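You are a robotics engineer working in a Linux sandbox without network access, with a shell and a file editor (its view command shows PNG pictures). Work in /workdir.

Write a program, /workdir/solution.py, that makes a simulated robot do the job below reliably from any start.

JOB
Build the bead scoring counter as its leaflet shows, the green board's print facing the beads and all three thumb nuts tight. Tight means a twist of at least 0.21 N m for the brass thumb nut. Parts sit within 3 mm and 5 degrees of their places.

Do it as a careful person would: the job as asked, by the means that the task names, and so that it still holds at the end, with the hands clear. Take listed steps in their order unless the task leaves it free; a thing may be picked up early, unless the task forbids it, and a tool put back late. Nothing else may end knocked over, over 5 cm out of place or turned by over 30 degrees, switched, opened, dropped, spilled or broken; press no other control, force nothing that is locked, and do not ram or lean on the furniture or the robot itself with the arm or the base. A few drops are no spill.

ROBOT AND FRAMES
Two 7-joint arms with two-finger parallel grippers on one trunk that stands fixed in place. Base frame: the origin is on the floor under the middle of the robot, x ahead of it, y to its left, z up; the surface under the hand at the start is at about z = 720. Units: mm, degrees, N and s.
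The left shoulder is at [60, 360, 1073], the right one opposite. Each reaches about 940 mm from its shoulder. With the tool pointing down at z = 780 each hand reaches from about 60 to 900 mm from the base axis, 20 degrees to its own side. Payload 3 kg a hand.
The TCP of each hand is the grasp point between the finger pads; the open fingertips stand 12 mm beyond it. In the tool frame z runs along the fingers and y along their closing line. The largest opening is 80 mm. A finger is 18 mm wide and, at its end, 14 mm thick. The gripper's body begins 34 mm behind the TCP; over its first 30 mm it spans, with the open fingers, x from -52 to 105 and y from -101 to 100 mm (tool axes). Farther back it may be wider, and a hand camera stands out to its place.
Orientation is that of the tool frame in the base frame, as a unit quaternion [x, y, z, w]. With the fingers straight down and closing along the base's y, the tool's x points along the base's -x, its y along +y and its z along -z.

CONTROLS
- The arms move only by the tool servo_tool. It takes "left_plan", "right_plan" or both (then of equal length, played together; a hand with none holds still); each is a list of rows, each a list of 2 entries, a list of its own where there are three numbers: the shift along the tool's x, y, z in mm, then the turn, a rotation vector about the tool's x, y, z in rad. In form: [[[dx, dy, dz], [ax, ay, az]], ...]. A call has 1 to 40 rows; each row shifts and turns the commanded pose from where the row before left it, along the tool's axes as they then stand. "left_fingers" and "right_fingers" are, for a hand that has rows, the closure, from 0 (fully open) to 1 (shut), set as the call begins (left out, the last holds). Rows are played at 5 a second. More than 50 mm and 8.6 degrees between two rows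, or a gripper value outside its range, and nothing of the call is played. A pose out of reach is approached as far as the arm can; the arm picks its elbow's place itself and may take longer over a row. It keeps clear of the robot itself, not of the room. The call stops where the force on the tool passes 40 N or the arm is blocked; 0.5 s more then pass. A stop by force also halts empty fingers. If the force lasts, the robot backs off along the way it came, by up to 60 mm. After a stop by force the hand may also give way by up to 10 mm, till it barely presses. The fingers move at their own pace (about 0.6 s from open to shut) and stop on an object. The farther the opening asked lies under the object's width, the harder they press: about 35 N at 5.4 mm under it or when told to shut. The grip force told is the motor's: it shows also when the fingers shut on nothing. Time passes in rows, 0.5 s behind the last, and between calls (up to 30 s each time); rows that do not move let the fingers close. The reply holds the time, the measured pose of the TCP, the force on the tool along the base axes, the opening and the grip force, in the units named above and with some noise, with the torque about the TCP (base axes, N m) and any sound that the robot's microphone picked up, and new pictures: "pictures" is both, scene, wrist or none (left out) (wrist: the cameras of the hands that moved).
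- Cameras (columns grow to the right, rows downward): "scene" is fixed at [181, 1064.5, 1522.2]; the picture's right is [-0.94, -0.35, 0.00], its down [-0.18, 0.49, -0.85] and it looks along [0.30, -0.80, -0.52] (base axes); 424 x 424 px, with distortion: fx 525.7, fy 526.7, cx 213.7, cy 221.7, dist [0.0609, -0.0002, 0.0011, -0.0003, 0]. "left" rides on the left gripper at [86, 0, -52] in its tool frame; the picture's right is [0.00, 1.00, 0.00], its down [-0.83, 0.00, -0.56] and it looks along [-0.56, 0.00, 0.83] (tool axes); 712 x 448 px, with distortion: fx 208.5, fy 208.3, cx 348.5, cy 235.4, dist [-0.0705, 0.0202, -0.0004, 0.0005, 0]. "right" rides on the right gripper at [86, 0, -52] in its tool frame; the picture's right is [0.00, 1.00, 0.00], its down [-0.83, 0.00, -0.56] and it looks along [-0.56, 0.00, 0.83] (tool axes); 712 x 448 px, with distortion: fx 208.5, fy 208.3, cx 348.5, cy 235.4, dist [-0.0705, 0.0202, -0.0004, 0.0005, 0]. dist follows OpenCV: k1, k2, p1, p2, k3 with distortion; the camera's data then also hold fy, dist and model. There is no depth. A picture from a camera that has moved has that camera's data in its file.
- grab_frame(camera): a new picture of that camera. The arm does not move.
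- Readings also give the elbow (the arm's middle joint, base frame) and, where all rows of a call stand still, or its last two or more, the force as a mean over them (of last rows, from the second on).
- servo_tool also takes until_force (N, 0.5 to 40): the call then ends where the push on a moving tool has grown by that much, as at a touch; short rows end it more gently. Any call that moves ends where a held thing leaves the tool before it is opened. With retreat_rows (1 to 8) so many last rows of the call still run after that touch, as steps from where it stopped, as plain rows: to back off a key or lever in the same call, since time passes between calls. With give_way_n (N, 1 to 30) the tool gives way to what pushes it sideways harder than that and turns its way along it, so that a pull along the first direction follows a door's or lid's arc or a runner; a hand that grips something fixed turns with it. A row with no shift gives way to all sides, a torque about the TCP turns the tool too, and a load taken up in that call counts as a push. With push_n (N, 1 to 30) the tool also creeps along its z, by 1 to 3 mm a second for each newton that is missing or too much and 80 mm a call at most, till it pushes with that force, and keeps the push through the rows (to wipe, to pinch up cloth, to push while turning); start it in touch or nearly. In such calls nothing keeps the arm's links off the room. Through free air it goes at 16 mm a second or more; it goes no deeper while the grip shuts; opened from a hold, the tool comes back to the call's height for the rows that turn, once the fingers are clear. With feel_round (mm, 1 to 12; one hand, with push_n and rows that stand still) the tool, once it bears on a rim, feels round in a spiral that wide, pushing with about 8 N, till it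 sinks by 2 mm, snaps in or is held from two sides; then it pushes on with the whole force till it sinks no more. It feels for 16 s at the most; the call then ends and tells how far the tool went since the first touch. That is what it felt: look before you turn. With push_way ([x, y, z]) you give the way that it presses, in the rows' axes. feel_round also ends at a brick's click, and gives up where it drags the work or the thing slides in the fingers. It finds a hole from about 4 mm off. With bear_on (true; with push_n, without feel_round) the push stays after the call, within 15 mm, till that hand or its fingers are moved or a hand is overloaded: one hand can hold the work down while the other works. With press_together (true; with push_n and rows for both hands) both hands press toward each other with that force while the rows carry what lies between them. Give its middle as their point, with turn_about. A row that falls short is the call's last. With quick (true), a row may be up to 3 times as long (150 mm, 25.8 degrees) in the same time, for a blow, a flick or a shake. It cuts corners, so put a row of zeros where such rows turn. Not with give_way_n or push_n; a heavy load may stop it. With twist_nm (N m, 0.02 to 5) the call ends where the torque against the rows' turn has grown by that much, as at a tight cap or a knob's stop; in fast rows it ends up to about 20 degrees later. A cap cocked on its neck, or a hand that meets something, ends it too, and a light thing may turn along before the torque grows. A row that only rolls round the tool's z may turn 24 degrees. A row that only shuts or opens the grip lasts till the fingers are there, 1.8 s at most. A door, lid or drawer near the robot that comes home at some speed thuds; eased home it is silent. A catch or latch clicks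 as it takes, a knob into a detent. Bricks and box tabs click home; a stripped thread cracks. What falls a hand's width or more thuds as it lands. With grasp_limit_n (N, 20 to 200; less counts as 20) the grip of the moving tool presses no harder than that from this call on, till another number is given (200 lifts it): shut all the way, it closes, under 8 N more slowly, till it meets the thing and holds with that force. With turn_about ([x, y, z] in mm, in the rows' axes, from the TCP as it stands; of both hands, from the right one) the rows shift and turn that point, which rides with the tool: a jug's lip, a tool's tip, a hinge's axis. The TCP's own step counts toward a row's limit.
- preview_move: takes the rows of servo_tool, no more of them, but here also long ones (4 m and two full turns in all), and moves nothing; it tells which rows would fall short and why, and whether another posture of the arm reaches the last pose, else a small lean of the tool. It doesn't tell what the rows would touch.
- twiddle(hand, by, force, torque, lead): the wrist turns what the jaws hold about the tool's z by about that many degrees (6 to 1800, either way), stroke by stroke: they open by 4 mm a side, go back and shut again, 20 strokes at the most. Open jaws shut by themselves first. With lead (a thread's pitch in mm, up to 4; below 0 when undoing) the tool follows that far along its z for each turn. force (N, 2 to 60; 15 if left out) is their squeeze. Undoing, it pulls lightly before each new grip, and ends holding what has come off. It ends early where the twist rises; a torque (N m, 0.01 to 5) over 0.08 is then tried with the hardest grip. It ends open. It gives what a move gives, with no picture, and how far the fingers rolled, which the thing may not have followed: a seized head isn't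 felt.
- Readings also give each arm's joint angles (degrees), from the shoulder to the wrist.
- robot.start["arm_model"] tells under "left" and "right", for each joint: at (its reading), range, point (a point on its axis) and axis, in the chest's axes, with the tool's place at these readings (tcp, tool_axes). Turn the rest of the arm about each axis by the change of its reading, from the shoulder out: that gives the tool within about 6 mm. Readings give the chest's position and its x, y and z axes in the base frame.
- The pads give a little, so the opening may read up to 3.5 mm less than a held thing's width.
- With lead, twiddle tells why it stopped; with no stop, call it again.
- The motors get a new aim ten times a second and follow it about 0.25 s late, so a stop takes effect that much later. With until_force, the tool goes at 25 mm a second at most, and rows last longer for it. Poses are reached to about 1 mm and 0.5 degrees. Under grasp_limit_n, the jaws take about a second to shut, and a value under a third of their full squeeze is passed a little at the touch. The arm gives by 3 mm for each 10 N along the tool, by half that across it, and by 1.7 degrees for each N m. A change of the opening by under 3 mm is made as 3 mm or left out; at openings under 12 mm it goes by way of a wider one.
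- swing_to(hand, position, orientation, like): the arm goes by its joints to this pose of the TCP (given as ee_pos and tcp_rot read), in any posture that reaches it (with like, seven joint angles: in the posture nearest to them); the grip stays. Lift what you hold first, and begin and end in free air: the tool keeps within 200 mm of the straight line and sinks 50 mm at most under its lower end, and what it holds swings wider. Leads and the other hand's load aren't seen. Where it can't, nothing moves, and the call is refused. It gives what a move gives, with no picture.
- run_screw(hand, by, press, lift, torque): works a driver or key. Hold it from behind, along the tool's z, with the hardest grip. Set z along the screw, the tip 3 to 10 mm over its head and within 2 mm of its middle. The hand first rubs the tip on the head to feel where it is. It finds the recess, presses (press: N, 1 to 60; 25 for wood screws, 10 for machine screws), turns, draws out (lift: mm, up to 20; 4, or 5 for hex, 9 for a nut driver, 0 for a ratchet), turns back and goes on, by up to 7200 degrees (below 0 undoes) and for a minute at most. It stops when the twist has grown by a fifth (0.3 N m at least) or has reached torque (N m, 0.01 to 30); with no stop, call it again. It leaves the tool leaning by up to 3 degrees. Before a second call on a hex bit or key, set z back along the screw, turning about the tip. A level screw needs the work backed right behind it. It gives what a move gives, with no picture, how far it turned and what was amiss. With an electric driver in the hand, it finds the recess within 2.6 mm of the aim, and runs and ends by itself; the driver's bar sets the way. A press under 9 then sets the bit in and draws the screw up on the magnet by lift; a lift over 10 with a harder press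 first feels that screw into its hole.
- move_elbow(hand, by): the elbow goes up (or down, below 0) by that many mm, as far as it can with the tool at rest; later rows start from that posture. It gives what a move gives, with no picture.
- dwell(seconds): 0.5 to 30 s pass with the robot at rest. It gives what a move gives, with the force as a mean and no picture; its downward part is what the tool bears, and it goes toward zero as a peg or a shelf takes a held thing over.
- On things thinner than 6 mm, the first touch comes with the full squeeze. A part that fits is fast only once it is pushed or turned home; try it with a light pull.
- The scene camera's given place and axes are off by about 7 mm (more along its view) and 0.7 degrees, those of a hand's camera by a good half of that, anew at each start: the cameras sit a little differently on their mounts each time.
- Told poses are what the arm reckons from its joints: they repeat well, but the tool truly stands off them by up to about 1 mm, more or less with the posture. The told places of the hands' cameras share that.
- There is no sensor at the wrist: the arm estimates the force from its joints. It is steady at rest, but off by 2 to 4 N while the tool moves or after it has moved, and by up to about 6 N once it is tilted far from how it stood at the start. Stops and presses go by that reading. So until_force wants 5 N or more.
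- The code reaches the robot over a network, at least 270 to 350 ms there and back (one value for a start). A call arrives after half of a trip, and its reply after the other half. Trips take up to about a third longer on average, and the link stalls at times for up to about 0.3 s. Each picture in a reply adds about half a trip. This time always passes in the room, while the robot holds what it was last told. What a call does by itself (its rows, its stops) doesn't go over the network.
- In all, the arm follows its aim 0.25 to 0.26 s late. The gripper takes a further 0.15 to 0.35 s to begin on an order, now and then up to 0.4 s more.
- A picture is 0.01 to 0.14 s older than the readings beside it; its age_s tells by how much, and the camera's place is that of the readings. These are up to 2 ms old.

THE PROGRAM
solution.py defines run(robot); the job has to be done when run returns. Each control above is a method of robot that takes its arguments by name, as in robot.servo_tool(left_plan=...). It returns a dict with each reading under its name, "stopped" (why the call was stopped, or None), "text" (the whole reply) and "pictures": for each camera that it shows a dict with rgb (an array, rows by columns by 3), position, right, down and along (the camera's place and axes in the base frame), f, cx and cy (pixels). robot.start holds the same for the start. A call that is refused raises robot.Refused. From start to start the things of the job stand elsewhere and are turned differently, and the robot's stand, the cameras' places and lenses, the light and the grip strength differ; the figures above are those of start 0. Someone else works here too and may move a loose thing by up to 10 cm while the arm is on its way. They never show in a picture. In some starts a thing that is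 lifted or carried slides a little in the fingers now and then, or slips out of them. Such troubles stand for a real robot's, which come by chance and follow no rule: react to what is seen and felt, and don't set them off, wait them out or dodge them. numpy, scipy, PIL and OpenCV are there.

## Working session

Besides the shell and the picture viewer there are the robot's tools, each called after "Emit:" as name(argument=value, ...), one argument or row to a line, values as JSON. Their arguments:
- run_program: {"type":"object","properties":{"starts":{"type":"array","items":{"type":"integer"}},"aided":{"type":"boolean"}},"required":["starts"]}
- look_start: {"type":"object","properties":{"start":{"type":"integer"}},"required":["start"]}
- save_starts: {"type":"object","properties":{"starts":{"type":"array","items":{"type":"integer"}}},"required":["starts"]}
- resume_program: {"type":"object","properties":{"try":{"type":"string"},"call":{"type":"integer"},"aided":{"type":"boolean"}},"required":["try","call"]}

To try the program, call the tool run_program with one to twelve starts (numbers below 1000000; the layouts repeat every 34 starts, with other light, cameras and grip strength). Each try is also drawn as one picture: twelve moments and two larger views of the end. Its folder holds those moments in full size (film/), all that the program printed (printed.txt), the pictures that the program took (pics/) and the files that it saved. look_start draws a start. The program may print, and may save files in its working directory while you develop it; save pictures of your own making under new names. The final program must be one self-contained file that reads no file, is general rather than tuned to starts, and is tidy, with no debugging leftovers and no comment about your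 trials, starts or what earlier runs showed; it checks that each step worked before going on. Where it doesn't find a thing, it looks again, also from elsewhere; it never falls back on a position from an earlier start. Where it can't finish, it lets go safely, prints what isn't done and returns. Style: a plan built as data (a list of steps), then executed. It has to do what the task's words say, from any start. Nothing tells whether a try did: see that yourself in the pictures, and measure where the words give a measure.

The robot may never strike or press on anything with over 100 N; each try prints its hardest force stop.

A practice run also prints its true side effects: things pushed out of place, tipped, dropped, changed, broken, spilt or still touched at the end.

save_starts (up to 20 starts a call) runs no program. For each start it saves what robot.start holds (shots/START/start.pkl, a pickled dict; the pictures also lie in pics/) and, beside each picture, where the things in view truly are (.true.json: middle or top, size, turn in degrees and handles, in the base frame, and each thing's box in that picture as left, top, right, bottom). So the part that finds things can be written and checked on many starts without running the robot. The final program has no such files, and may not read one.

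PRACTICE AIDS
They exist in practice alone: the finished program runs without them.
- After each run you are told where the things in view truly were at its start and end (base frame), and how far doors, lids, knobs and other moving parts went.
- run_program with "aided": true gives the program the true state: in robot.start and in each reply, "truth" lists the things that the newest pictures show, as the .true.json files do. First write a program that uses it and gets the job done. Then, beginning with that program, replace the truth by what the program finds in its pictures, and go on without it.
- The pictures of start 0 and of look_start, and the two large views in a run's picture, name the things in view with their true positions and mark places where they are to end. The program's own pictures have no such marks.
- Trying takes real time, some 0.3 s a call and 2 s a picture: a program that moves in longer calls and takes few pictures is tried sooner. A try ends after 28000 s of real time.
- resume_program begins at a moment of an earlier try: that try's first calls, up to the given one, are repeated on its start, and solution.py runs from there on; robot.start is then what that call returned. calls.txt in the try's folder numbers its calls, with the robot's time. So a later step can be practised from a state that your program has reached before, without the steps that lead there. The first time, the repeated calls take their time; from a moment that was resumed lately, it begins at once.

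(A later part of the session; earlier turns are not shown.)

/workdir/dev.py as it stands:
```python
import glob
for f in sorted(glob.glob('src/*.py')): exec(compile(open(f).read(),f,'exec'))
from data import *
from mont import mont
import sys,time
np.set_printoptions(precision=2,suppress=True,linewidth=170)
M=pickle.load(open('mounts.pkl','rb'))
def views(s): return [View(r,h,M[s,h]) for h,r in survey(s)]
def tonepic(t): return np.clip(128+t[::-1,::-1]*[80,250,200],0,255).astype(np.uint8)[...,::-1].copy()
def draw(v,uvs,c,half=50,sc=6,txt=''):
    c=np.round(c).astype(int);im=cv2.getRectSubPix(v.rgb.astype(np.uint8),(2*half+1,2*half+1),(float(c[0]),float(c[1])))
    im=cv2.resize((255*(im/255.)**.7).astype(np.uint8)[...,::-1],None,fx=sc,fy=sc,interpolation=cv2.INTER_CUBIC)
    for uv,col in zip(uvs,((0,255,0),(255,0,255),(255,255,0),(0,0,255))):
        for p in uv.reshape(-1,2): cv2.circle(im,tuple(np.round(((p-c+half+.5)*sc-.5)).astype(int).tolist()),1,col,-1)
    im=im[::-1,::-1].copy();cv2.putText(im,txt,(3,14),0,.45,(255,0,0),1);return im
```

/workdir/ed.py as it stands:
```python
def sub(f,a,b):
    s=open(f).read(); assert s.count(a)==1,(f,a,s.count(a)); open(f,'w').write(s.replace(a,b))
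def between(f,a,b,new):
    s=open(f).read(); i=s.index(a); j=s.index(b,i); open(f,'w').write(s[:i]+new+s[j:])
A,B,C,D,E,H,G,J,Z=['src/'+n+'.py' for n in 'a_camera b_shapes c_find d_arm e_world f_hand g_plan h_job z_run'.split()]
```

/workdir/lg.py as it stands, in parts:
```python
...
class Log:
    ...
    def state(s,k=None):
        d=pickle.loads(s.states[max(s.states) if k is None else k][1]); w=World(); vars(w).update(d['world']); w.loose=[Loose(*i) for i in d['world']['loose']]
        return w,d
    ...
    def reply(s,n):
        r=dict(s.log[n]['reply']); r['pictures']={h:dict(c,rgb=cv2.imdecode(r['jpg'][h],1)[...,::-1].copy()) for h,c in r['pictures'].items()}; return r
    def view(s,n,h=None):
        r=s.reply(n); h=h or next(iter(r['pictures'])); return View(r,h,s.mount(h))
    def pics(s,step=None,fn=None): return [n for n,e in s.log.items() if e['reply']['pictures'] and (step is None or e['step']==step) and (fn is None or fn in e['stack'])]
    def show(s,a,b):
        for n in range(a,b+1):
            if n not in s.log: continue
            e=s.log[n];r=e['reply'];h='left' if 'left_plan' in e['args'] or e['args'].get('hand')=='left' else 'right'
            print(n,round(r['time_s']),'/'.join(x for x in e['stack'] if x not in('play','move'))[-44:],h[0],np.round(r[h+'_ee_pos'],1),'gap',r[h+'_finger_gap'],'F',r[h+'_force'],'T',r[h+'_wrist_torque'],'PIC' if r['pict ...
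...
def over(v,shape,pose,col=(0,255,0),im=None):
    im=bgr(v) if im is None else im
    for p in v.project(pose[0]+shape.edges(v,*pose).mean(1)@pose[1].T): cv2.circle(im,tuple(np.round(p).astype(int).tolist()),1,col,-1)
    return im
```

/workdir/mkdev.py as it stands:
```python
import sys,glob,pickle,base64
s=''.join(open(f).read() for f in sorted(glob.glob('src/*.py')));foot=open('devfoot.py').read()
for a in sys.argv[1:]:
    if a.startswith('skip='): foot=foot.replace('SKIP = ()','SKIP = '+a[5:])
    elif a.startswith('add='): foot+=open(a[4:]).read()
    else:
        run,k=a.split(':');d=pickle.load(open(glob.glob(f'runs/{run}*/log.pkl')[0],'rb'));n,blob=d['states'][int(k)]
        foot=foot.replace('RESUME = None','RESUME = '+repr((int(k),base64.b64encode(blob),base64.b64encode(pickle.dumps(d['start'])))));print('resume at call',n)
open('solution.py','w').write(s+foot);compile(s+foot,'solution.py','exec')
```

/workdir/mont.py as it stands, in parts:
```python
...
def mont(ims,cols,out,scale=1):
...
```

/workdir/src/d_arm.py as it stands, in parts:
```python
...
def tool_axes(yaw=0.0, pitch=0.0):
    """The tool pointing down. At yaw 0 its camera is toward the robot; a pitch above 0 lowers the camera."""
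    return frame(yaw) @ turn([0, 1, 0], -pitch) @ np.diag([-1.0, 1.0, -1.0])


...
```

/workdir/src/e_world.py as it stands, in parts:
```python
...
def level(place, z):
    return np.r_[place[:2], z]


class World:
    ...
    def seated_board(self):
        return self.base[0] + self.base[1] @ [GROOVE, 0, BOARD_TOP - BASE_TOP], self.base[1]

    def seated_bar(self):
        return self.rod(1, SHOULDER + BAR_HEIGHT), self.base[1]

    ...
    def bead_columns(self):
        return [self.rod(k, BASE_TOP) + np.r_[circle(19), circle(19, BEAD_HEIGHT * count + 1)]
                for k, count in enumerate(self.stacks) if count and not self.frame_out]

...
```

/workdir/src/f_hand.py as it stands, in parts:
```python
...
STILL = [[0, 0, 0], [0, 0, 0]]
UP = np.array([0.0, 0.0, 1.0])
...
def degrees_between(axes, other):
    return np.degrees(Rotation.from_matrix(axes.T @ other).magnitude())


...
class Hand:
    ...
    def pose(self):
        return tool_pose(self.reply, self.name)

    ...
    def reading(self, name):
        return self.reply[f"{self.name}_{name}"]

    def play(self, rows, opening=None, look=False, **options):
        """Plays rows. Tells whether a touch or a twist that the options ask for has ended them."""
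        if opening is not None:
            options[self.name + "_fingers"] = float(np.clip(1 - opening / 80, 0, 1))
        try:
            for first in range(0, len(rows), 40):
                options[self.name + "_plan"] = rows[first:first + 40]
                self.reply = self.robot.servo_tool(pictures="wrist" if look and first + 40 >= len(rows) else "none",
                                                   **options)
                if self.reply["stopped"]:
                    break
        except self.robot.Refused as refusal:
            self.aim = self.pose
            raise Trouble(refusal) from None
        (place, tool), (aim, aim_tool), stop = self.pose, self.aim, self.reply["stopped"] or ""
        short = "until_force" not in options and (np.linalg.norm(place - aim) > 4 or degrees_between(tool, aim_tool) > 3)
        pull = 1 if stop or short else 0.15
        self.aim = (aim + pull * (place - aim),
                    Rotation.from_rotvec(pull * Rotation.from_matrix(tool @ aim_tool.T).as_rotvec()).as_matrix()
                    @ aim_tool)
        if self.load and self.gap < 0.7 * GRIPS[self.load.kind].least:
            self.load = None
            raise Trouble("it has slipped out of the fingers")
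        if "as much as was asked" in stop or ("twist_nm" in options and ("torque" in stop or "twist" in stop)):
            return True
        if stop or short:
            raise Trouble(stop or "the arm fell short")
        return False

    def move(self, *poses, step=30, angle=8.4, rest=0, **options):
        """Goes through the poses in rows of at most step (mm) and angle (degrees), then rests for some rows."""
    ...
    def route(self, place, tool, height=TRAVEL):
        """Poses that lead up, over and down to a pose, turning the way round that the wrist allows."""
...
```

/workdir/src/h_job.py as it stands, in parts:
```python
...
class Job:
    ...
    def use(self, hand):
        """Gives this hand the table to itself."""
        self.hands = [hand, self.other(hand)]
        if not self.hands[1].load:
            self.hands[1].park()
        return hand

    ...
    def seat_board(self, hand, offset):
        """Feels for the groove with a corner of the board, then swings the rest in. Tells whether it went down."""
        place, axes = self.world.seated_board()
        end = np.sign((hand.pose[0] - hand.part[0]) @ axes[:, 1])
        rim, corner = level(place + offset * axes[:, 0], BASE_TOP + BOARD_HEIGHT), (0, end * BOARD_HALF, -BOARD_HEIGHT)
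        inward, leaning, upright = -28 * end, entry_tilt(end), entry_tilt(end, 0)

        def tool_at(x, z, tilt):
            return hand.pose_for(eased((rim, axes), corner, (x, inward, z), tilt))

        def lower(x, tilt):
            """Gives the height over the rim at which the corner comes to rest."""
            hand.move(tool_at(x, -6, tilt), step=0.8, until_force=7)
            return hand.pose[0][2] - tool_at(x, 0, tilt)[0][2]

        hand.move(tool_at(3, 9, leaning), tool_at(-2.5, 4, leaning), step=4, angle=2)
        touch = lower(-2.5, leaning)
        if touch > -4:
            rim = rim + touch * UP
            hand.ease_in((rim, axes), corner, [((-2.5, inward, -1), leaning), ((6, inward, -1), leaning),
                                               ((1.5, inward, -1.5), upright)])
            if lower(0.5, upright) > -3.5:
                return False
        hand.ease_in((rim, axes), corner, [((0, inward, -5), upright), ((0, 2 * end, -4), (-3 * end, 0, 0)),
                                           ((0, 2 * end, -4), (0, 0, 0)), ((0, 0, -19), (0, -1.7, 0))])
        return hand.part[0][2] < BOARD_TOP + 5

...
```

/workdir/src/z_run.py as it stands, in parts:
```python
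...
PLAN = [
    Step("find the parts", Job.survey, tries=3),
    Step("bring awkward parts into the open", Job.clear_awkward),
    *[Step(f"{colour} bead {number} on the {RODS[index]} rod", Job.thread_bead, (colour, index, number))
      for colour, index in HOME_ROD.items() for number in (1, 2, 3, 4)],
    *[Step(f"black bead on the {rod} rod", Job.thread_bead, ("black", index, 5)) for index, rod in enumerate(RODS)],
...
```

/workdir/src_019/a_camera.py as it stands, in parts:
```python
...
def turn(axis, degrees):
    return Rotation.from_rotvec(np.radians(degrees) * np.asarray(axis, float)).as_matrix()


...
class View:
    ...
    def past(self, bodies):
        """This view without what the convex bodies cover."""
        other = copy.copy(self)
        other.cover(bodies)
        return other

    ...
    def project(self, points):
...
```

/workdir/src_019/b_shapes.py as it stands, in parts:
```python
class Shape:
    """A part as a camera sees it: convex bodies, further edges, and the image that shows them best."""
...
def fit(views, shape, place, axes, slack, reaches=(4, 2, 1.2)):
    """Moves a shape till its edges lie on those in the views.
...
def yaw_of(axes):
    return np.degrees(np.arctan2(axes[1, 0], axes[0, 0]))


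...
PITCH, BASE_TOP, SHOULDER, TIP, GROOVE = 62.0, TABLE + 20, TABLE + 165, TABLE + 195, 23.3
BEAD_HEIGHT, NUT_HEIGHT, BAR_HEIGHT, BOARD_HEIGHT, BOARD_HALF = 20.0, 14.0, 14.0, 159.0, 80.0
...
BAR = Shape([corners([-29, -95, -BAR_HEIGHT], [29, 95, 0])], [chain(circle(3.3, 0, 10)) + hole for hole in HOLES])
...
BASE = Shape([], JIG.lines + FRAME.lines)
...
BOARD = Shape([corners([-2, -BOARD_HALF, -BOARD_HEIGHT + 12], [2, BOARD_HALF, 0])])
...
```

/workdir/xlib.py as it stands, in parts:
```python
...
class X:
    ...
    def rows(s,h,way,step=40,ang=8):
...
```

```bash
cd /workdir && cat > t32.py <<'E'
from lg import *
L=Log('020_start16')
L.show(256,270)
for n in (267,268,270): print(n,L.log[n]['args'],L.log[n]['reply']['text'][:420].replace('\n',' | '))
L.show(273,290)
L=Log('020_start7');print(L.log[243]['args'],L.log[243]['reply']['text'][:900]);L.show(245,256)
L=Log('020_start5');print(L.log[284]['args'],L.log[284]['reply']['text'][:500])
L=Log('020_start3');print(L.log[97]['args'],L.log[97]['reply']['text'][:500],L.log[97]['reply'].get('heard'))
E
python t32.py
```

```text
256 795 place_board/take_board/view r [ 697.5 -220.2  985.2] gap 79.8 F [-1.0, 1.2, 1.4] T [-0.27, 0.02, -0.12] PIC 
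257 800 place_board/take_board r [ 837.5 -280.5  934.1] gap 26.2 F [0.4, -0.4, 1.4] T [-0.09, -0.08, 0.0]  
258 803 place_board/take_board/descend r [ 836.1 -280.1  884.6] gap 26.2 F [0.4, 1.3, 0.0] T [-0.16, -0.12, 0.22]  
259 804 place_board/take_board/grip r [ 836.9 -280.3  884.7] gap 3.5 F [2.2, 0.6, 0.2] T [-0.22, -0.32, 0.16]  
260 807 place_board/take_board r [ 836.9 -279.9  909.7] gap 3.5 F [-0.3, 0.2, -1.1] T [-0.06, -0.09, -0.16]  
261 813 place_board r [733.4 -70.4 913.9] gap 3.5 F [-0.3, 1.2, -1.4] T [-0.21, 0.11, 0.09]  
262 819 place_board/front_view/view l [497.3 102.1 934.4] gap 80.1 F [-0.7, -2.3, -0.3] T [0.41, 0.02, 0.15] PIC 
263 822 place_board/seat_board r [731.9 -69.7 910.2] gap 3.5 F [-0.3, -0.1, -1.2] T [0.06, -0.08, 0.14]  
264 825 place_board/seat_board/lower r [731.4 -68.7 899.6] gap 3.5 F [0.6, -0.3, 0.4] T [-0.17, 0.05, 0.13]  
265 827 place_board/seat_board/ease_in r [722.  -69.6 900.4] gap 3.5 F [1.0, 0.9, -0.6] T [-0.21, 0.16, 0.05]  
266 830 place_board/seat_board/ease_in r [722.4 -78.1 898.4] gap 3.5 F [0.8, 2.0, -0.4] T [0.02, 0.27, 0.08]  
267 832 place_board/seat_board/ease_in r [722.2 -70.  896.3] gap 3.5 F [1.4, 2.1, 1.6] T [-0.11, -0.02, -0.04]  
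268 835 place_board/seat_board/ease_in r [718.3 -68.5 886. ] gap 3.5 F [-0.6, -1.8, 8.2] T [-0.16, 0.13, 0.02]  
269 837 place_board/view l [497.1 102.2 934.7] gap 80.1 F [-0.3, -1.8, 0.5] T [0.22, 0.13, 0.21] PIC 
270 839 place_board/release r [718.1 -68.4 886. ] gap 20.3 F [-0.2, 1.0, -0.3] T [-0.1, 0.03, 0.01]  
267 {'pictures': 'none', 'until_force': 10, 'right_plan': 6} time_s: 832.4 | left_ee_pos: [497.3, 102.1, 934.5] | left_tcp_rot: [0.299, 0.949, -0.033, 0.097] | left_force: [-0.4, -1.8, 0.4] | left_wrist_torque: [0.22, 0.13, 0.21] | left_finger_gap: 80.1 | left_gripper_force: 0.0 | left_joint angles: [2.3, 1.9, 28.0, 143.3, 1.0, 23.4, -5.6] | left_elbow: [142.1, 318.0, 1385.9] | right_ee_pos: [722.2, -70.0, 896.3] | right_tcp_rot: [-0.706, 0.708, 0.0, 0.004] | right_force: [1.4, 2.1, 1.6] | right_wris
268 {'pictures': 'none', 'until_force': 10, 'right_plan': 11} time_s: 835.4 | left_ee_pos: [497.1, 102.1, 934.7] | left_tcp_rot: [0.299, 0.949, -0.033, 0.097] | left_force: [-0.4, -1.8, 0.5] | left_wrist_torque: [0.22, 0.12, 0.21] | left_finger_gap: 80.1 | left_gripper_force: 0.1 | left_joint angles: [2.3, 1.9, 28.0, 143.3, 1.0, 23.4, -5.6] | left_elbow: [142.1, 318.0, 1385.9] | right_ee_pos: [718.3, -68.5, 886.0] | right_tcp_rot: [-0.706, 0.708, -0.013, 0.014] | right_force: [-0.6, -1.8, 8.2] | right
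270 {'pictures': 'none', 'right_fingers': 0.75, 'right_plan': 2} time_s: 838.8 | left_ee_pos: [497.3, 102.1, 934.5] | left_tcp_rot: [0.299, 0.949, -0.033, 0.097] | left_force: [-0.5, -1.5, 0.5] | left_mean force: [-0.52, -1.53, 0.48] | left_wrist_torque: [0.21, 0.14, 0.22] | left_finger_gap: 80.1 | left_gripper_force: 0.2 | left_joint angles: [2.3, 1.9, 28.0, 143.3, 1.0, 23.4, -5.6] | left_elbow: [142.1, 318.0, 1385.9] | right_ee_pos: [718.1, -68.4, 886.0] | right_tcp_rot: [-0.706, 0.708, -0.012, 0.013
273 844 recover/withdraw r [717.7 -68.2 910.8] gap 26.2 F [-0.4, 1.1, -1.5] T [-0.21, -0.02, -0.14]  
274 845 recover/withdraw r [717.7 -68.2 910.6] gap 26.2 F [-0.3, 1.0, -1.5] T [-0.19, -0.02, -0.14]  
275 846 recover/withdraw r [717.7 -68.2 910.7] gap 26.2 F [-0.4, 1.4, -1.4] T [-0.24, -0.02, -0.14]  
276 848 recover/withdraw r [717.5 -68.2 940.6] gap 26.2 F [0.0, 0.6, -0.1] T [-0.16, -0.02, -0.12]  
277 850 recover/withdraw r [717.6 -68.5 984.8] gap 26.2 F [-0.5, 0.5, 1.4] T [-0.05, -0.01, -0.06]  
278 852 recover/withdraw/lift_elbow r [717.8 -68.5 984.8] gap 26.2 F [0.2, 1.2, 0.2] T [-0.29, 0.07, -0.23]  
279 853 recover/withdraw l [497.3 102.1 934.5] gap 80.1 F [-1.4, -1.7, 1.4] T [0.25, -0.08, 0.18]  
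280 854 recover/withdraw l [497.3 102.2 934.6] gap 80.1 F [-1.5, -1.6, 1.3] T [0.23, -0.1, 0.17]  
281 856 recover/withdraw l [497.6 102.5 965.2] gap 80.1 F [0.1, -1.1, 0.3] T [0.13, -0.01, 0.1]  
282 857 recover/withdraw l [497.8 102.7 984.8] gap 80.1 F [-1.3, -2.1, 0.0] T [0.28, -0.08, 0.02]  
283 859 recover/withdraw/lift_elbow l [497.6 102.3 984.8] gap 80.1 F [-1.1, -2.6, 1.1] T [0.24, 0.0, 0.16]  
284 863 place_board/take_board/look_round/use/park l [ 380.7  519.4 1020.2] gap 80.1 F [-2.6, -1.3, 0.7] T [0.17, -0.29, 0.11]  
285 865 rd/take_board/look_round/use/park/lift_elbow l [ 380.5  519.9 1020.2] gap 80.1 F [0.1, -2.1, 0.5] T [0.19, 0.06, 0.15]  
286 869 place_board/take_board/look_round/view r [ 499.3 -219.9 1019.3] gap 80.1 F [0.3, -0.8, -0.4] T [0.2, -0.08, 0.05] PIC 
287 872 place_board/take_board/look_round/view r [ 730.2 -219.5  999.9] gap 80.1 F [0.5, 0.2, -0.7] T [-0.06, -0.01, -0.17] PIC 
288 875 place_board/take_board/look_round/view r [690.4 -99.3 989.8] gap 80.1 F [0.1, 1.8, 0.1] T [-0.32, -0.04, -0.08] PIC 
289 880 place_board/take_board/look_round/view r [ 690.1 -100.4  989.9] gap 80.1 F [1.8, 1.2, -1.4] T [-0.16, 0.13, -0.08] PIC 
290 884 place_board/take_board/look_round/view r [690.1 -99.9 989.8] gap 80.1 F [-0.9, 0.3, 0.2] T [-0.17, -0.18, -0.05] PIC 
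{'pictures': 'none', 'right_fingers': 0.675, 'right_plan': 15} time_s: 789.8
left_ee_pos: [380.3, 519.8, 1020.2]
left_tcp_rot: [0.001, 1.0, 0.0, 0.002]
left_force: [-0.3, -0.8, -0.7]
left_wrist_torque: [0.04, -0.02, -0.11]
left_finger_gap: 44.0
left_gripper_force: 0.0
left_joint angles: [-25.5, -30.6, -1.0, 156.7, -0.5, 53.6, -26.2]
left_elbow: [-22.0, 322.9, 1386.9]
right_ee_pos: [858.4, -247.3, 984.0]
right_tcp_rot: [0.789, -0.614, 0.013, -0.016]
right_force: [0.3, -0.7, -0.2]
right_wrist_torque: [0.22, -0.01, 0.0]
right_finger_gap: 26.4
right_gripper_force: 0.1
right_joint angles: [2.9, 68.5, 20.7, 24.0, -19.1, 86.5, -93.0]
right_elbow: [379.9, -314.0, 1116.9]
right hand out of reach, approached as far as the arm can: row 13 (row 13: the arm is stretched; short by 3.0 mm and 1.0 degrees)
right joints allow a turn about the tool's z of: [210.0, -110.0]
chest position: [0.2, -0.0, 1072.9]
chest axes: [[1.0, 0.0, -0.0001], [0.0, 1.0, 0.0], [0.0001, 
245 792 recover/withdraw r [ 858.3 -247.2  984.7] gap 26.4 F [0.2, -1.0, 0.0] T [0.28, -0.07, -0.02]  
246 793 recover/withdraw r [ 858.3 -247.2  984.7] gap 26.4 F [-0.1, -0.9, 0.0] T [0.26, -0.11, -0.02]  
247 794 recover/withdraw r [ 858.  -247.2  986.2] gap 26.4 F [1.4, -1.9, 0.3] T [0.3, 0.16, -0.09]  
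248 796 recover/withdraw/lift_elbow r [ 857.8 -247.1  985. ] gap 26.4 F [0.5, -0.3, -0.9] T [0.0, 0.05, -0.01]  
249 798 recover/withdraw l [ 380.2  519.9 1020.3] gap 44.0 F [0.7, -0.5, -1.1] T [0.03, 0.02, -0.11]  
250 799 recover/withdraw l [ 380.2  519.9 1020.4] gap 44.0 F [0.7, -0.4, -1.1] T [0.03, 0.03, -0.1]  
251 800 recover/withdraw l [ 380.2  519.9 1020.4] gap 44.0 F [0.7, -0.3, -1.0] T [0.02, 0.02, -0.11]  
252 801 recover/withdraw l [ 380.2  519.9 1020.3] gap 44.0 F [0.7, -0.5, -1.0] T [0.02, 0.02, -0.11]  
253 805 place_board/take_board/view r [ 711.1 -257.8  985.3] gap 79.7 F [0.3, -1.1, -0.6] T [0.17, 0.14, 0.16] PIC 
254 810 place_board/take_board r [ 859.9 -248.9  934.9] gap 26.0 F [1.1, -2.2, 0.2] T [0.36, 0.0, 0.06]  
255 813 place_board/take_board/descend r [ 864.1 -248.   884.3] gap 26.0 F [0.1, -0.4, -0.5] T [0.16, 0.12, -0.11]  
256 815 place_board/take_board/grip r [ 864.  -248.2  884.4] gap 3.4 F [-0.1, -0.4, -0.5] T [0.14, 0.14, -0.13]  
{'pictures': 'none', 'grasp_limit_n': 200, 'right_fingers': 1.0, 'right_plan': 2} time_s: 834.0
left_ee_pos: [380.0, 519.7, 1019.6]
left_tcp_rot: [0.0, 1.0, 0.0, -0.001]
left_force: [0.7, 1.1, 1.9]
left_mean force: [0.7, 1.22, 1.91]
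left_wrist_torque: [-0.19, 0.03, -0.03]
left_finger_gap: 80.0
left_gripper_force: 0.0
left_joint angles: [-24.4, -30.4, -2.2, 156.6, -1.4, 53.8, -25.5]
left_elbow: [-22.0, 326.0, 1387.0]
right_ee_pos: [622.6, -321.8, 734.3]
right_tcp_rot: [0.77, -0.638, -0.001, -0.001]
right_force: [0.1, 0.1, 0.3]
right_mean force: [-0.32, -0.43, 1.75]
right_wrist
{'pictures': 'none', 'right_plan': 14} time_s: 323.6
left_ee_pos: [379.9, 519.6, 1019.6]
left_tcp_rot: [0.001, 1.0, 0.001, 0.001]
left_force: [-1.5, -0.7, -0.5]
left_wrist_torque: [0.04, -0.16, -0.15]
left_finger_gap: 80.1
left_gripper_force: 0.0
left_joint angles: [-23.2, -30.5, -3.3, 156.7, -2.1, 53.7, -24.9]
left_elbow: [-24.2, 328.9, 1386.9]
right_ee_pos: [681.6, -197.5, 864.4]
right_tcp_rot: [-0.085, 0.988, 0.016, 0.131]
right_force: [1.8, 0.9, -0.1]
right_wrist_torque: [-0.12, 0.07, -0.06]
right_finger_gap: 0.0
right_gripper_fo None
```

```bash
cd /workdir && cat > t33.py <<'E'
from lg import *
for d in sorted(glob.glob('runs/020*/log.pkl'))+sorted(glob.glob('runs/019*/log.pkl'))[:3]:
    L=Log(d.split('/')[1]);print(d)
    for n,e in L.log.items():
        if e['stack'][:2]==['place_board','release']: L.show(n-2,n-2);L.show(n,n+1)
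L=Log('020_start16')
for n in (268,270,271,273,274): print(n,L.log[n]['reply']['right_joint angles'],[l for l in L.log[n]['reply']['text'].split('\n') if not l.startswith(('left_','right_','chest','time'))])
E
python t33.py
```

```text
runs/020_start1/log.pkl
213 626 place_board/seat_board/ease_in r [ 619.6 -168.3  885.6] gap 3.2 F [-0.4, -4.5, 2.0] T [0.13, 0.0, 0.24]  stopped in row 11 (right hand): the force on the t
215 629 place_board/release r [ 620.5 -167.5  885.6] gap 20.3 F [-0.8, -4.0, 0.6] T [0.1, -0.08, 0.17]  
216 631 place_board r [ 619.5 -168.2  984.9] gap 20.3 F [-1.5, -3.8, -0.6] T [0.19, -0.13, 0.13]  
runs/020_start16/log.pkl
268 835 place_board/seat_board/ease_in r [718.3 -68.5 886. ] gap 3.5 F [-0.6, -1.8, 8.2] T [-0.16, 0.13, 0.02]  
270 839 place_board/release r [718.1 -68.4 886. ] gap 20.3 F [-0.2, 1.0, -0.3] T [-0.1, 0.03, 0.01]  
271 840 recover/withdraw r [718.1 -68.4 886. ] gap 20.3 F [-0.2, 1.0, -0.7] T [-0.11, 0.03, 0.01]  
runs/020_start19/log.pkl
234 744 place_board/seat_board/ease_in r [ 668.5 -168.9  886.6] gap 3.4 F [-2.4, -2.2, 7.6] T [-0.17, 0.02, -0.12]  
236 748 place_board/release r [ 668.4 -169.   886.6] gap 20.4 F [-1.9, -0.9, -1.8] T [0.0, -0.07, -0.1]  
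237 750 place_board r [ 667.  -167.8  983.3] gap 20.4 F [0.2, -2.4, -1.5] T [0.16, 0.12, -0.07]  
runs/020_start3/log.pkl
308 942 place_board/seat_board/ease_in r [ 619.5 -118.8  885.6] gap 3.4 F [-0.4, -3.0, 7.8] T [-0.21, 0.02, 0.08]  
310 945 place_board/release r [ 620.2 -118.5  885.7] gap 19.5 F [0.6, 1.5, 1.5] T [-0.27, 0.08, 0.06]  
311 948 place_board r [ 618.8 -117.2  984. ] gap 19.5 F [0.2, 1.9, 0.1] T [-0.31, -0.04, 0.1]  
runs/020_start5/log.pkl
275 811 place_board/seat_board/ease_in r [ 618.8 -118.3  885.3] gap 3.4 F [-1.0, -0.2, 1.6] T [0.02, -0.18, -0.09]  stopped in row 11 (right hand): the force on the t
277 814 place_board/release r [ 618.8 -118.4  885.3] gap 19.6 F [-0.9, -0.2, 1.3] T [0.06, -0.22, -0.09]  
278 817 place_board r [ 618.6 -118.8  984.9] gap 19.6 F [0.3, -0.9, -0.8] T [0.21, 0.03, -0.29]  
runs/020_start6/log.pkl
318 910 place_board/seat_board/ease_in r [618.6 -68.7 885.6] gap 3.2 F [0.8, 1.1, 1.9] T [-0.16, 0.32, -0.06]  stopped in row 11 (right hand): the force on the t
320 913 place_board/release r [619.5 -69.  885.6] gap 20.2 F [0.7, 1.1, 1.6] T [-0.24, 0.28, -0.13]  
321 915 place_board r [619.  -68.7 985. ] gap 20.2 F [-0.8, 0.1, 0.8] T [-0.05, 0.04, -0.28]  
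runs/020_start7/log.pkl
269 852 place_board/seat_board/ease_in r [717.8 -18.7 885.9] gap 3.4 F [0.7, -2.7, 5.5] T [0.08, 0.15, 0.08]  
271 856 place_board/release r [717.6 -18.8 885.9] gap 19.5 F [1.1, -2.2, 0.2] T [0.38, 0.23, 0.09]  
272 858 place_board r [717.3 -19.4 984.2] gap 19.5 F [1.2, -1.9, -0.2] T [0.21, 0.17, -0.04]  
runs/020_start8/log.pkl
250 754 place_board/seat_board/ease_in r [618.4 -20.2 886.1] gap 3.5 F [0.9, 0.0, 2.1] T [-0.13, 0.22, 0.29]  stopped in row 11 (right hand): the force on the t
252 757 place_board/release r [618.3 -20.3 886.2] gap 20.5 F [1.1, 0.0, 1.7] T [-0.05, 0.19, 0.28]  
253 759 place_board r [618.4 -20.9 985.1] gap 20.5 F [-1.3, -1.5, -2.1] T [-0.01, 0.04, 0.09]  
runs/019_start12/log.pkl
29 112 place_board/seat_board/ease_in r [619.1 -18.5 886.7] gap 3.3 F [-0.7, -0.2, -0.4] T [-0.2, 0.06, -0.12]  stopped in row 11 (right hand): the force on the t
31 115 place_board/release r [620.  -19.  886.8] gap 20.4 F [1.6, -0.9, -1.6] T [-0.09, 0.18, -0.11]  
32 117 place_board r [619.2 -19.7 984.3] gap 20.4 F [1.2, 0.9, -1.9] T [-0.13, 0.07, -0.21]  
runs/019_start16/log.pkl
29 112 place_board/seat_board/ease_in r [719.1 -69.7 886.3] gap 3.5 F [-0.2, 1.7, 0.7] T [-0.07, 0.0, 0.03]  stopped in row 11 (right hand): the force on the t
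31 115 place_board/release r [720.1 -69.1 886.6] gap 20.3 F [-0.3, 2.4, 0.8] T [-0.21, -0.06, 0.02]  
32 118 place_board r [719.8 -69.  985.1] gap 20.3 F [0.3, -0.1, 0.2] T [-0.03, 0.02, -0.11]  
runs/019_start19/log.pkl
30 114 place_board/seat_board/ease_in r [ 669.6 -168.8  886. ] gap 3.4 F [-1.5, -1.4, -0.1] T [0.09, -0.09, -0.2]  stopped in row 11 (right hand): the force on the t
32 117 place_board/release r [ 669.6 -168.9  886. ] gap 20.4 F [-1.4, -1.2, -0.2] T [0.17, -0.12, -0.19]  
33 120 place_board r [ 669.6 -168.6  984.1] gap 20.4 F [-0.7, -0.3, 0.7] T [-0.08, 0.16, -0.09]  
268 [5.4, 43.9, 23.8, 85.6, -21.4, 53.0, -54.2] ["right joints allow a turn about the tool's z of: [200.0, -170.0]"]
270 [5.4, 43.9, 23.8, 85.6, -21.3, 53.1, -54.2] ["right joints allow a turn about the tool's z of: [200.0, -170.0]"]
271 [5.4, 43.9, 23.8, 85.6, -21.3, 53.1, -54.2] ["right joints allow a turn about the tool's z of: [200.0, -170.0]"]
273 [5.0, 41.8, 24.4, 85.4, -20.4, 55.4, -54.7] ["right joints allow a turn about the tool's z of: [200.0, -170.0]"]
274 [5.0, 41.8, 24.4, 85.4, -20.4, 55.4, -54.7] ["right joints allow a turn about the tool's z of: [200.0, -170.0]"]
```

```bash
cd /workdir && cat > t34.py <<'E'
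from lg import *
ims=[]
for s in (1,5,19):
    L=Log(f'020_start{s}');w,_=L.state();p=L.pics(23);print(s,w.base[0],yaw_of(w.base[1]));L.show(p[0],p[1])
    for n in p:
        v=L.view(n);ims.append(over(v,BOARD,w.seated_board(),im=over(v,BASE,w.base,(255,0,255)))[:,130:570])
mont(ims[::2]+ims[1::2],3,'v/a.png',1.2)
E
python t34.py
```

```text
1 [ 599.93 -138.45  740.  ] -0.08569806314152512
392 1062 right_board/view l [622.1  -7.7 870. ] gap 26.1 F [0.3, 0.5, -3.0] T [-0.35, 0.16, -0.04] PIC 
393 1065 right_board l [621.9 -56.8 861.3] gap 26.1 F [1.3, 1.5, -4.1] T [-0.53, 0.17, -0.13]  
394 1067 right_board l [622.1 -56.5 861.4] gap 6.4 F [1.3, 1.4, -4.0] T [-0.5, 0.16, -0.11]  
395 1069 right_board l [622.1 -56.5 861.4] gap 26.4 F [1.3, 1.5, -4.0] T [-0.51, 0.16, -0.11]  
396 1071 right_board/view l [622.5  -7.3 870.1] gap 26.4 F [0.6, 0.3, -3.2] T [-0.07, 0.18, -0.15] PIC 
5 [599.59 -87.78 740.  ] 0.02156431337919871
466 1307 right_board/view l [622.4  43.9 870.5] gap 26.4 F [-1.1, -3.0, 0.5] T [0.29, -0.38, -0.15] PIC 
467 1310 right_board l [622.2  -5.9 861.2] gap 26.4 F [-3.8, 1.7, 1.1] T [0.01, -0.27, 0.11]  
468 1312 right_board l [622.4  -5.6 861.3] gap 6.8 F [-3.8, 1.6, 1.1] T [0.01, -0.28, 0.11]  
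469 1314 right_board l [622.4  -5.6 861.3] gap 25.8 F [-3.8, 1.6, 1.1] T [0.01, -0.27, 0.1]  
470 1316 right_board/view l [622.2  44.6 870.9] gap 25.8 F [-2.4, -1.5, 0.3] T [0.21, -0.54, -0.06] PIC 
19 [ 649.44 -137.1   740.  ] 0.002094743673792772
464 1370 right_board/view l [672.5  -5.1 870.4] gap 25.8 F [-1.4, -0.9, 0.3] T [0.09, 0.02, 0.18] PIC 
465 1373 right_board l [672.6 -54.5 860.5] gap 25.8 F [-2.3, 1.5, 0.1] T [0.08, 0.06, 0.17]  
466 1375 right_board l [672.7 -54.4 860.7] gap 5.8 F [-2.5, 1.4, 0.1] T [0.09, 0.05, 0.19]  
467 1377 right_board l [672.7 -54.4 860.7] gap 25.8 F [-2.5, 1.6, 0.4] T [0.11, 0.05, 0.18]  
468 1379 right_board/view l [672.   -5.3 870.8] gap 25.8 F [0.0, -0.8, 0.1] T [0.09, -0.05, 0.01] PIC 
```

View /workdir/v/a.png

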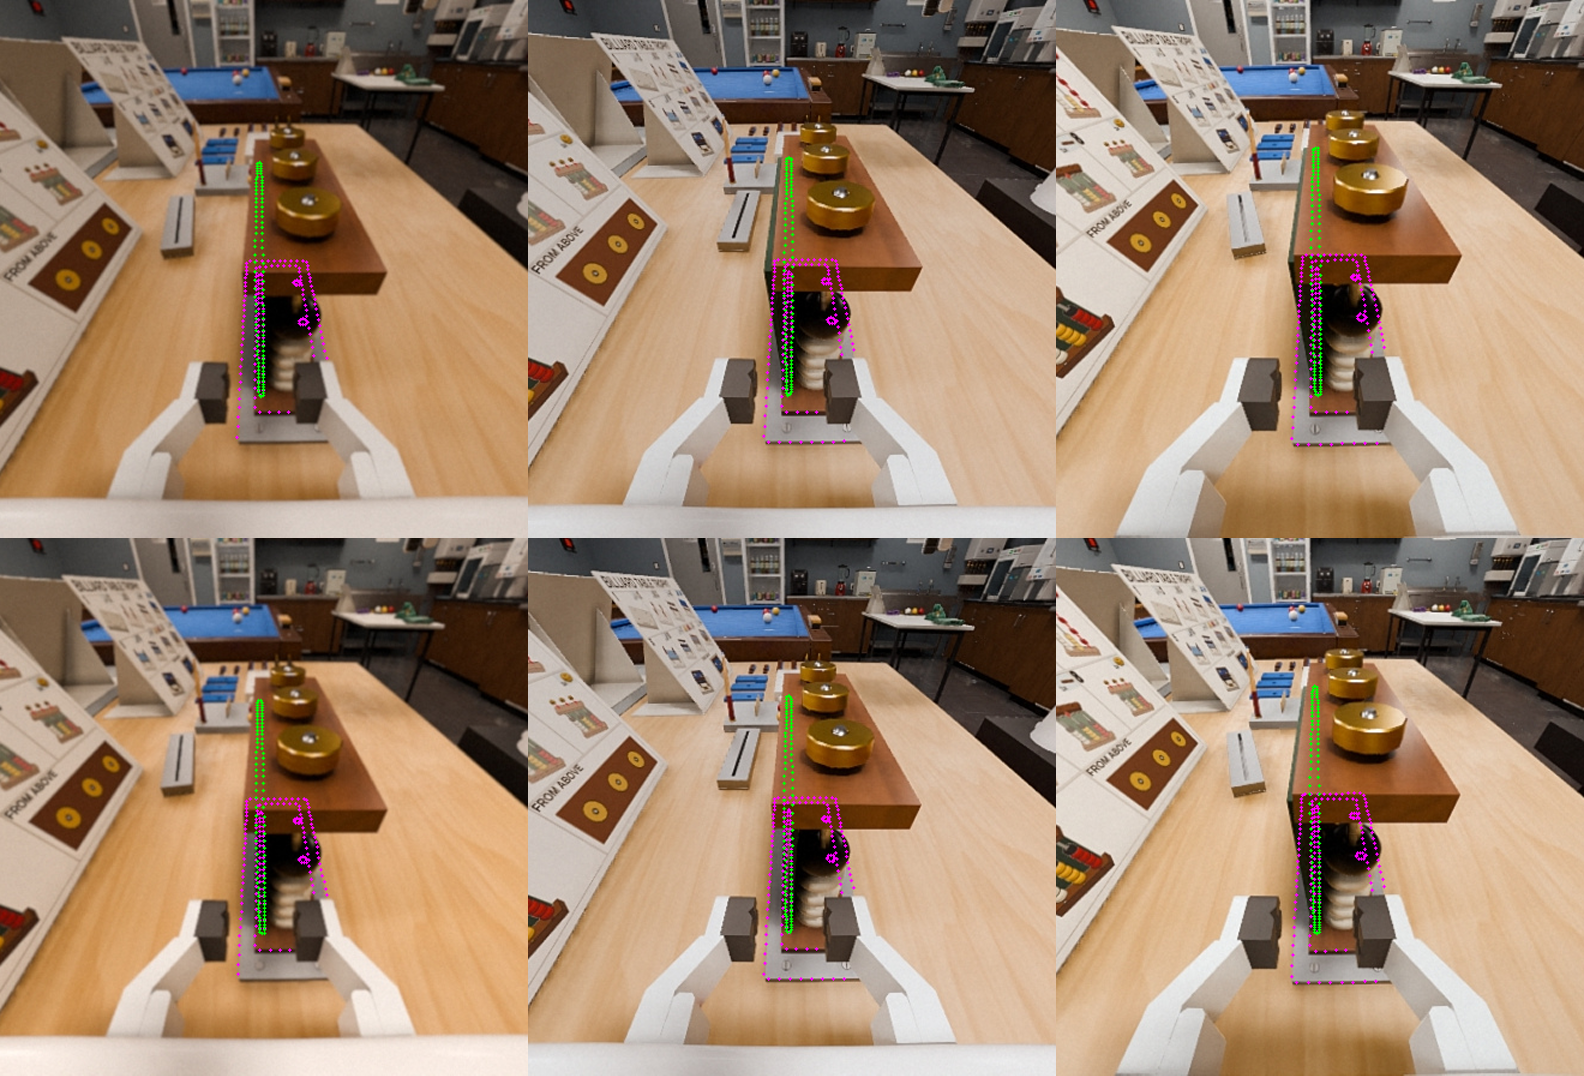

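```bash
cd /workdir && cat > t35.py <<'E'
from lg import *
ims=[]
FOOT=Shape([BOARD.bodies[0]+[0,0,BOARD_HEIGHT]])
for s in (1,3,5,6,7,8,19):
    L=Log(f'020_start{s}');w,_=L.state();p=L.pics(24);print(s,end=' ')
    g=w.seated_board();foot=g[0]-BOARD_HEIGHT*UP
    for n in p:
        v=L.view(n);v2=v.past(w.bead_columns()+[w.seated_bar()[0]+BAR.bodies[0]*[1.03,1.01,1.1]@w.base[1].T])
        r=max((fit([v2],FOOT,foot,g[1]@turn([0,1,0],a),[.5,1,.2,0.2,2,0.2],(2,1.2)) for a in (-2.5,0,2.5)),key=lambda r:r[2])
        print('| %5.1f %.2f'%(Rotation.from_matrix(g[1].T@r[1]).as_rotvec(degrees=True)[1],r[2]),end=' ')
        if s in(1,5,19): c=v.project(g[0]-70*UP-20*g[1][:,0]).astype(int);ims.append(over(v2,FOOT,r[:2])[max(c[1]-110,0):max(c[1]-110,0)+200,c[0]-100:c[0]+100])
    print()
mont(ims,4,'v/a.png',2)
E
python t35.py
```

```text
1 |  -0.6 0.72 |   0.4 0.42 |   0.1 0.89 |   0.1 0.71 
3 |   0.9 0.86 |   0.5 0.61 |  -1.6 0.78 |   1.3 0.65 
5 |  -0.0 0.83 |  -0.6 0.76 |   0.2 0.83 |  -0.9 0.53 
6 |  -1.0 0.77 |  -0.8 0.62 |  -3.1 0.85 |  -0.9 0.56 
7 |   1.7 0.81 |   1.5 0.75 |  -2.2 0.79 |   1.5 0.81 
8 |  -3.2 0.81 |   0.2 0.60 |   0.2 0.85 |   2.7 0.55 
19 |   1.2 0.79 |   3.6 0.68 |   2.7 0.76 |   4.1 0.63 
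```

View /workdir/v/a.png

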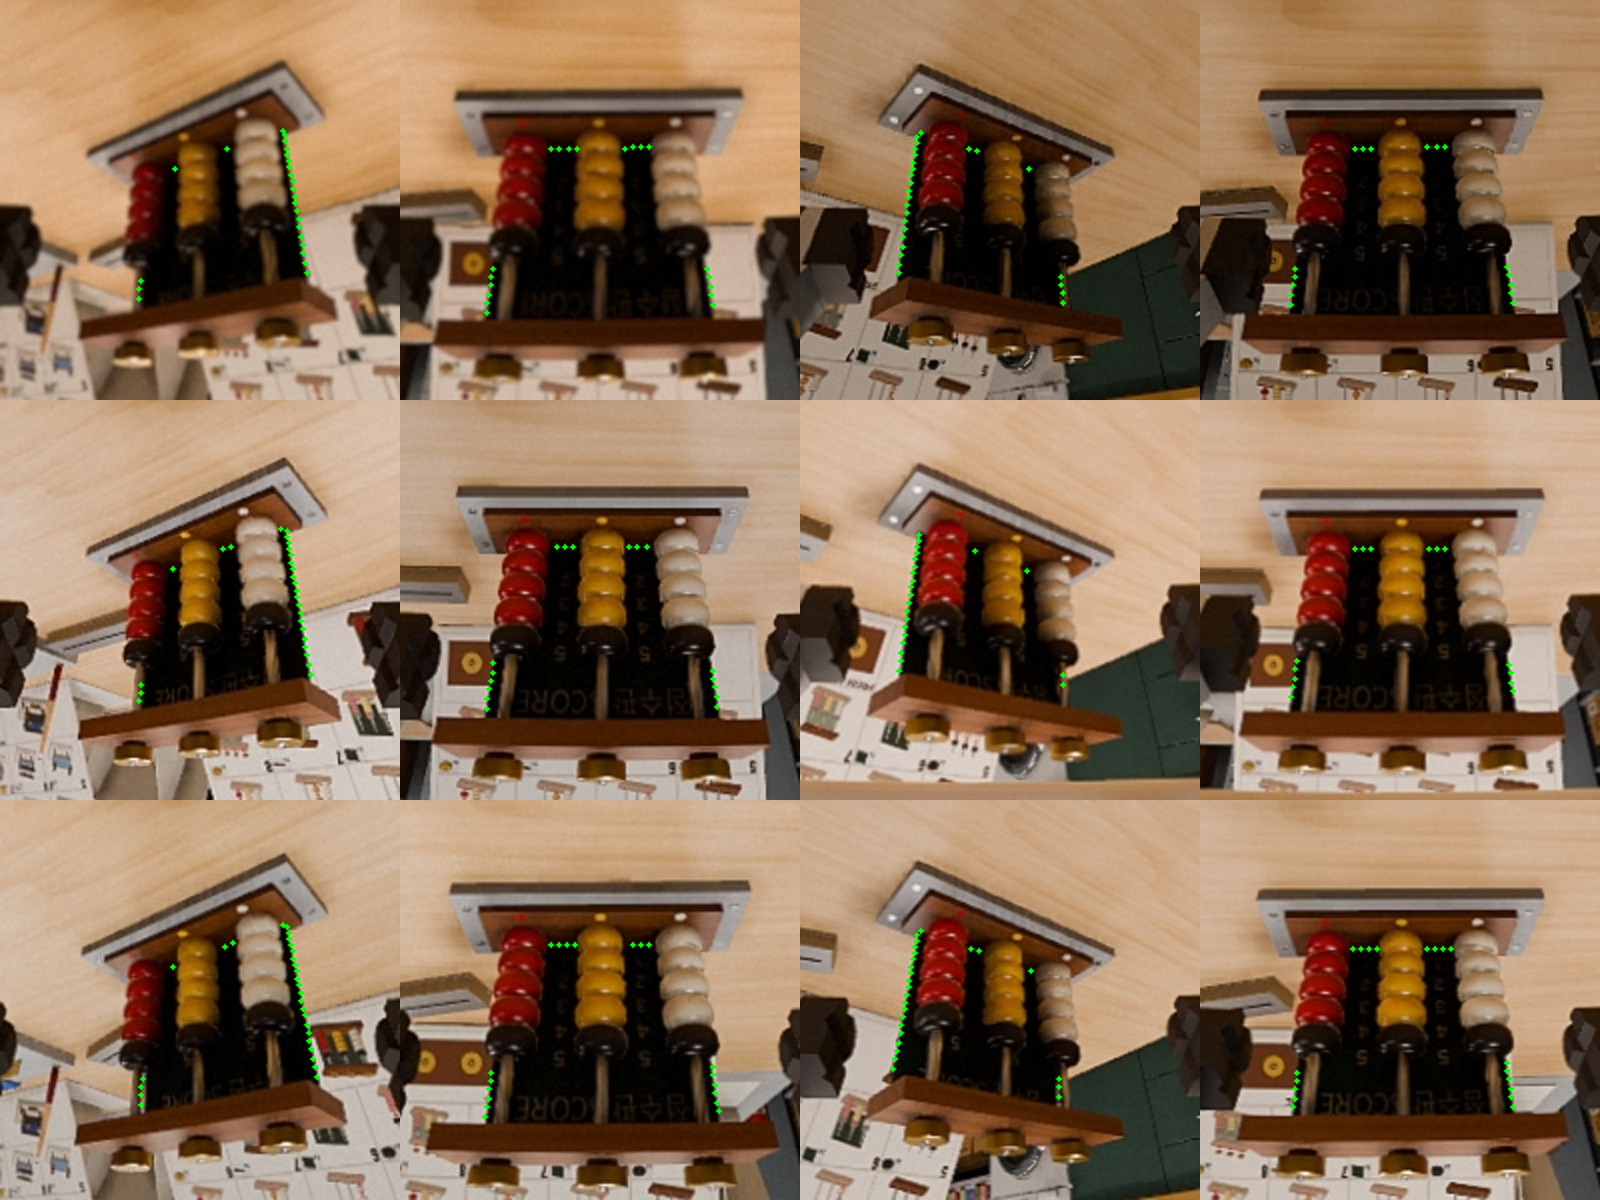

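```bash
cd /workdir && python - <<'E'
from ed import *
sub(H,'''        short = "until_force" not in options and (np.linalg.norm(place - aim) > 4 or degrees_between(tool, aim_tool) > 3)
''','''        short = (rows[0] is not STILL and "until_force" not in options
                 and (np.linalg.norm(place - aim) > 4 or degrees_between(tool, aim_tool) > 3))
''')
sub(J,'((0, 0, -19), (0, -1.7, 0))','((0, 0, -21), (0, -1.7, 0))')
E
cat > add2.py <<'E'

def _exp(self):
    world, hand = self.world, self.use(max(self.hands, key=lambda hand: hand.arm.side))
    tool = world.base[1] @ tool_axes(90, -80); X=world.base[1][:,0]
    edge = level(world.base[0] + world.base[1] @ [GROOVE, BOARD_HALF + 3, 0], SHOULDER - 23)
    out = edge - 40 * tool[:, 2]
    def tr():
        t=[t for t in hand.reply['truth'] if 'board' in t['name']]
        return (t[0]['centre'],t[0]['tilt']) if t else None
    hand.view(*hand.route(out,tool), opening=26, step=30);print('start',tr())
    for knock,gap,off in [(5,0,0),(5,0,-1),(-4,0,1),(5,0,-2),(-4,0,2),(-4,0,0),(5,6.5,0),(5,6.5,-1),(-4,6.5,1),(-4,6.5,0),(5,0,0.5),(5,0,-.5)]:
        hand.move((out,tool),(edge+knock*X,tool),step=8);hand.move(rest=3,opening=6);hand.move(rest=2,opening=26)
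        hand.view((edge+off*X,tool),step=5);a=tr()
        hand.move(rest=4 if gap==0 else 15,opening=gap,grasp_limit_n=20);b=hand.pose[0],hand.gap,hand.reading('force')
        hand.move(rest=3,opening=26)
        hand.view((out,tool),(out-35*X,tool),opening=26,step=10)
        print(knock,gap,off,a,'->',tr(),*b,hand.robot.n)
        hand.view(opening=80);hand.move(rest=1,opening=26)
PLAN[23].action=_exp;PLAN[24].action=lambda s:None
E
python mkdev.py 020_start19:23 add=add2.py
```

```text
resume at call 461
```

Emit:
resume_program(
  try="020_start19",
  call=461,
  aided=true,
)

```text
start 19: the program ran to its end; ended at 1640 s after 111 calls; force stops 0; side effects: none; picture: runs/021_start19/film.png
truly, at the start (base frame, mm): white score bead middle [519.0, -123.0, 730.0], turned 77.0 degrees; white score bead middle [542.0, 73.0, 730.0], turned 19.0 degrees; white score bead middle [723.0, 46.0, 730.0], turned 38.0 degrees; white score bead middle [448.0, 40.0, 730.0], turned 37.0 degrees; black score bead middle [539.0, 151.0, 730.0], turned 171.0 degrees; yellow score bead middle [341.0, -292.0, 730.0], turned 8.0 degrees; yellow score bead middle [835.0, -102.0, 730.0], turned -48.0 degrees; yellow score bead middle [864.0, 86.0, 730.0], turned -63.0 degrees; yellow score bead middle [585.0, -1.0, 730.0], turned 51.0 degrees; black score bead middle [427.0, -110.0, 730.0], turned -154.0 degrees; red score bead middle [735.0, -30.0, 730.0], turned 117.0 degrees; red score bead middle [663.0, 148.0, 730.0], turned -57.0 degrees; red score bead middle [544.0, -241.0, 730.0], turned -175.0 degrees; red score bead middle [811.0, -33.0, 730.0], turned -6.0 degrees; black score bead middle [509.0, -43.0, 730.0], turned 167.0 degrees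; green back board middle [796.0, -355.0, 803.0], turned -73.0 degrees
truly, at the end (base frame, mm): white score bead middle [650.0, -76.0, 770.0], turned 93.0 degrees; white score bead middle [650.0, -76.0, 790.0], turned 19.0 degrees; white score bead middle [651.0, -76.0, 750.0], turned 39.0 degrees; white score bead middle [650.0, -76.0, 810.0], turned 13.0 degrees; black score bead middle [649.0, -139.0, 830.0], turned 170.0 degrees; yellow score bead middle [649.0, -138.0, 790.0], turned 8.0 degrees; yellow score bead middle [650.0, -138.0, 770.0], turned -2.0 degrees; yellow score bead middle [649.0, -139.0, 810.0], turned -64.0 degrees; yellow score bead middle [650.0, -139.0, 750.0], turned 101.0 degrees; black score bead middle [650.0, -76.0, 830.0], turned -153.0 degrees; red score bead middle [649.0, -200.0, 810.0], turned 97.0 degrees; red score bead middle [649.0, -200.0, 770.0], turned -50.0 degrees; red score bead middle [649.0, -200.0, 750.0], turned 174.0 degrees; red score bead middle [649.0, -200.0, 790.0], turned 175.0 degrees; black score bead middle [649.0, -200.0, 830.0], turned -178.0 degrees; green back board middle [677.0, -139.0, 804.0], turned -90.0 degrees
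start ([677.0, -137.0, 804.0], 3)
5 0 0 ([677.0, -137.0, 804.0], 3) -> ([671.0, -137.0, 804.0], 2) [672.6 -54.6 861.3] 3.7 [0.7, 0.0, 0.3] 10
5 0 -1 ([675.0, -137.0, 804.0], 1) -> ([670.0, -137.0, 804.0], 2) [671.5 -54.2 861.3] 3.7 [0.1, -0.2, 0.6] 19
-4 0 1 ([670.0, -137.0, 804.0], 2) -> ([677.0, -137.0, 804.0], 3) [673.2 -54.5 861.8] 3.7 [-2.9, -0.9, 0.6] 28
5 0 -2 ([677.0, -137.0, 804.0], 3) -> ([677.0, -137.0, 804.0], 3) [671.1 -54.7 862.1] 3.7 [0.6, 0.7, 1.4] 37
-4 0 2 ([670.0, -139.0, 804.0], 2) -> ([670.0, -139.0, 804.0], 2) [674.4 -54.1 862.2] 3.7 [-3.6, -0.2, 0.1] 46
-4 0 0 ([670.0, -139.0, 804.0], 2) -> ([677.0, -139.0, 804.0], 3) [672.8 -54.2 862.2] 3.7 [-1.3, -0.3, 0.1] 55
5 6.5 0 ([677.0, -139.0, 804.0], 3) -> ([672.0, -139.0, 804.0], 1) [673.2 -54.6 862.2] 7.5 [-1.8, -2.2, 0.6] 64
5 6.5 -1 ([677.0, -139.0, 804.0], 3) -> ([670.0, -139.0, 804.0], 2) [671.9 -54.5 862.3] 7.5 [-1.6, -0.4, 0.9] 73
-4 6.5 1 ([670.0, -139.0, 804.0], 2) -> ([670.0, -139.0, 804.0], 2) [673.7 -54.3 862. ] 6.1 [-1.0, -0.9, -0.1] 82
-4 6.5 0 ([670.0, -139.0, 804.0], 2) -> ([670.0, -139.0, 804.0], 2) [672.6 -54.2 862. ] 5.4 [-1.7, -2.2, -0.4] 91
5 0 0.5 ([670.0, -139.0, 804.0], 2) -> ([677.0, -139.0, 804.0], 3) [673.2 -54.7 861.8] 3.7 [-0.1, -0.4, 0.4] 100
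5 0 -0.5 ([677.0, -139.0, 804.0], 3) -> ([677.0, -139.0, 804.0], 3) [673.  -54.8 861.6] 3.7 [-1.5, -0.9, 0.7] 109
The counter is built.
calls 111 t 1639.9 heard []
```

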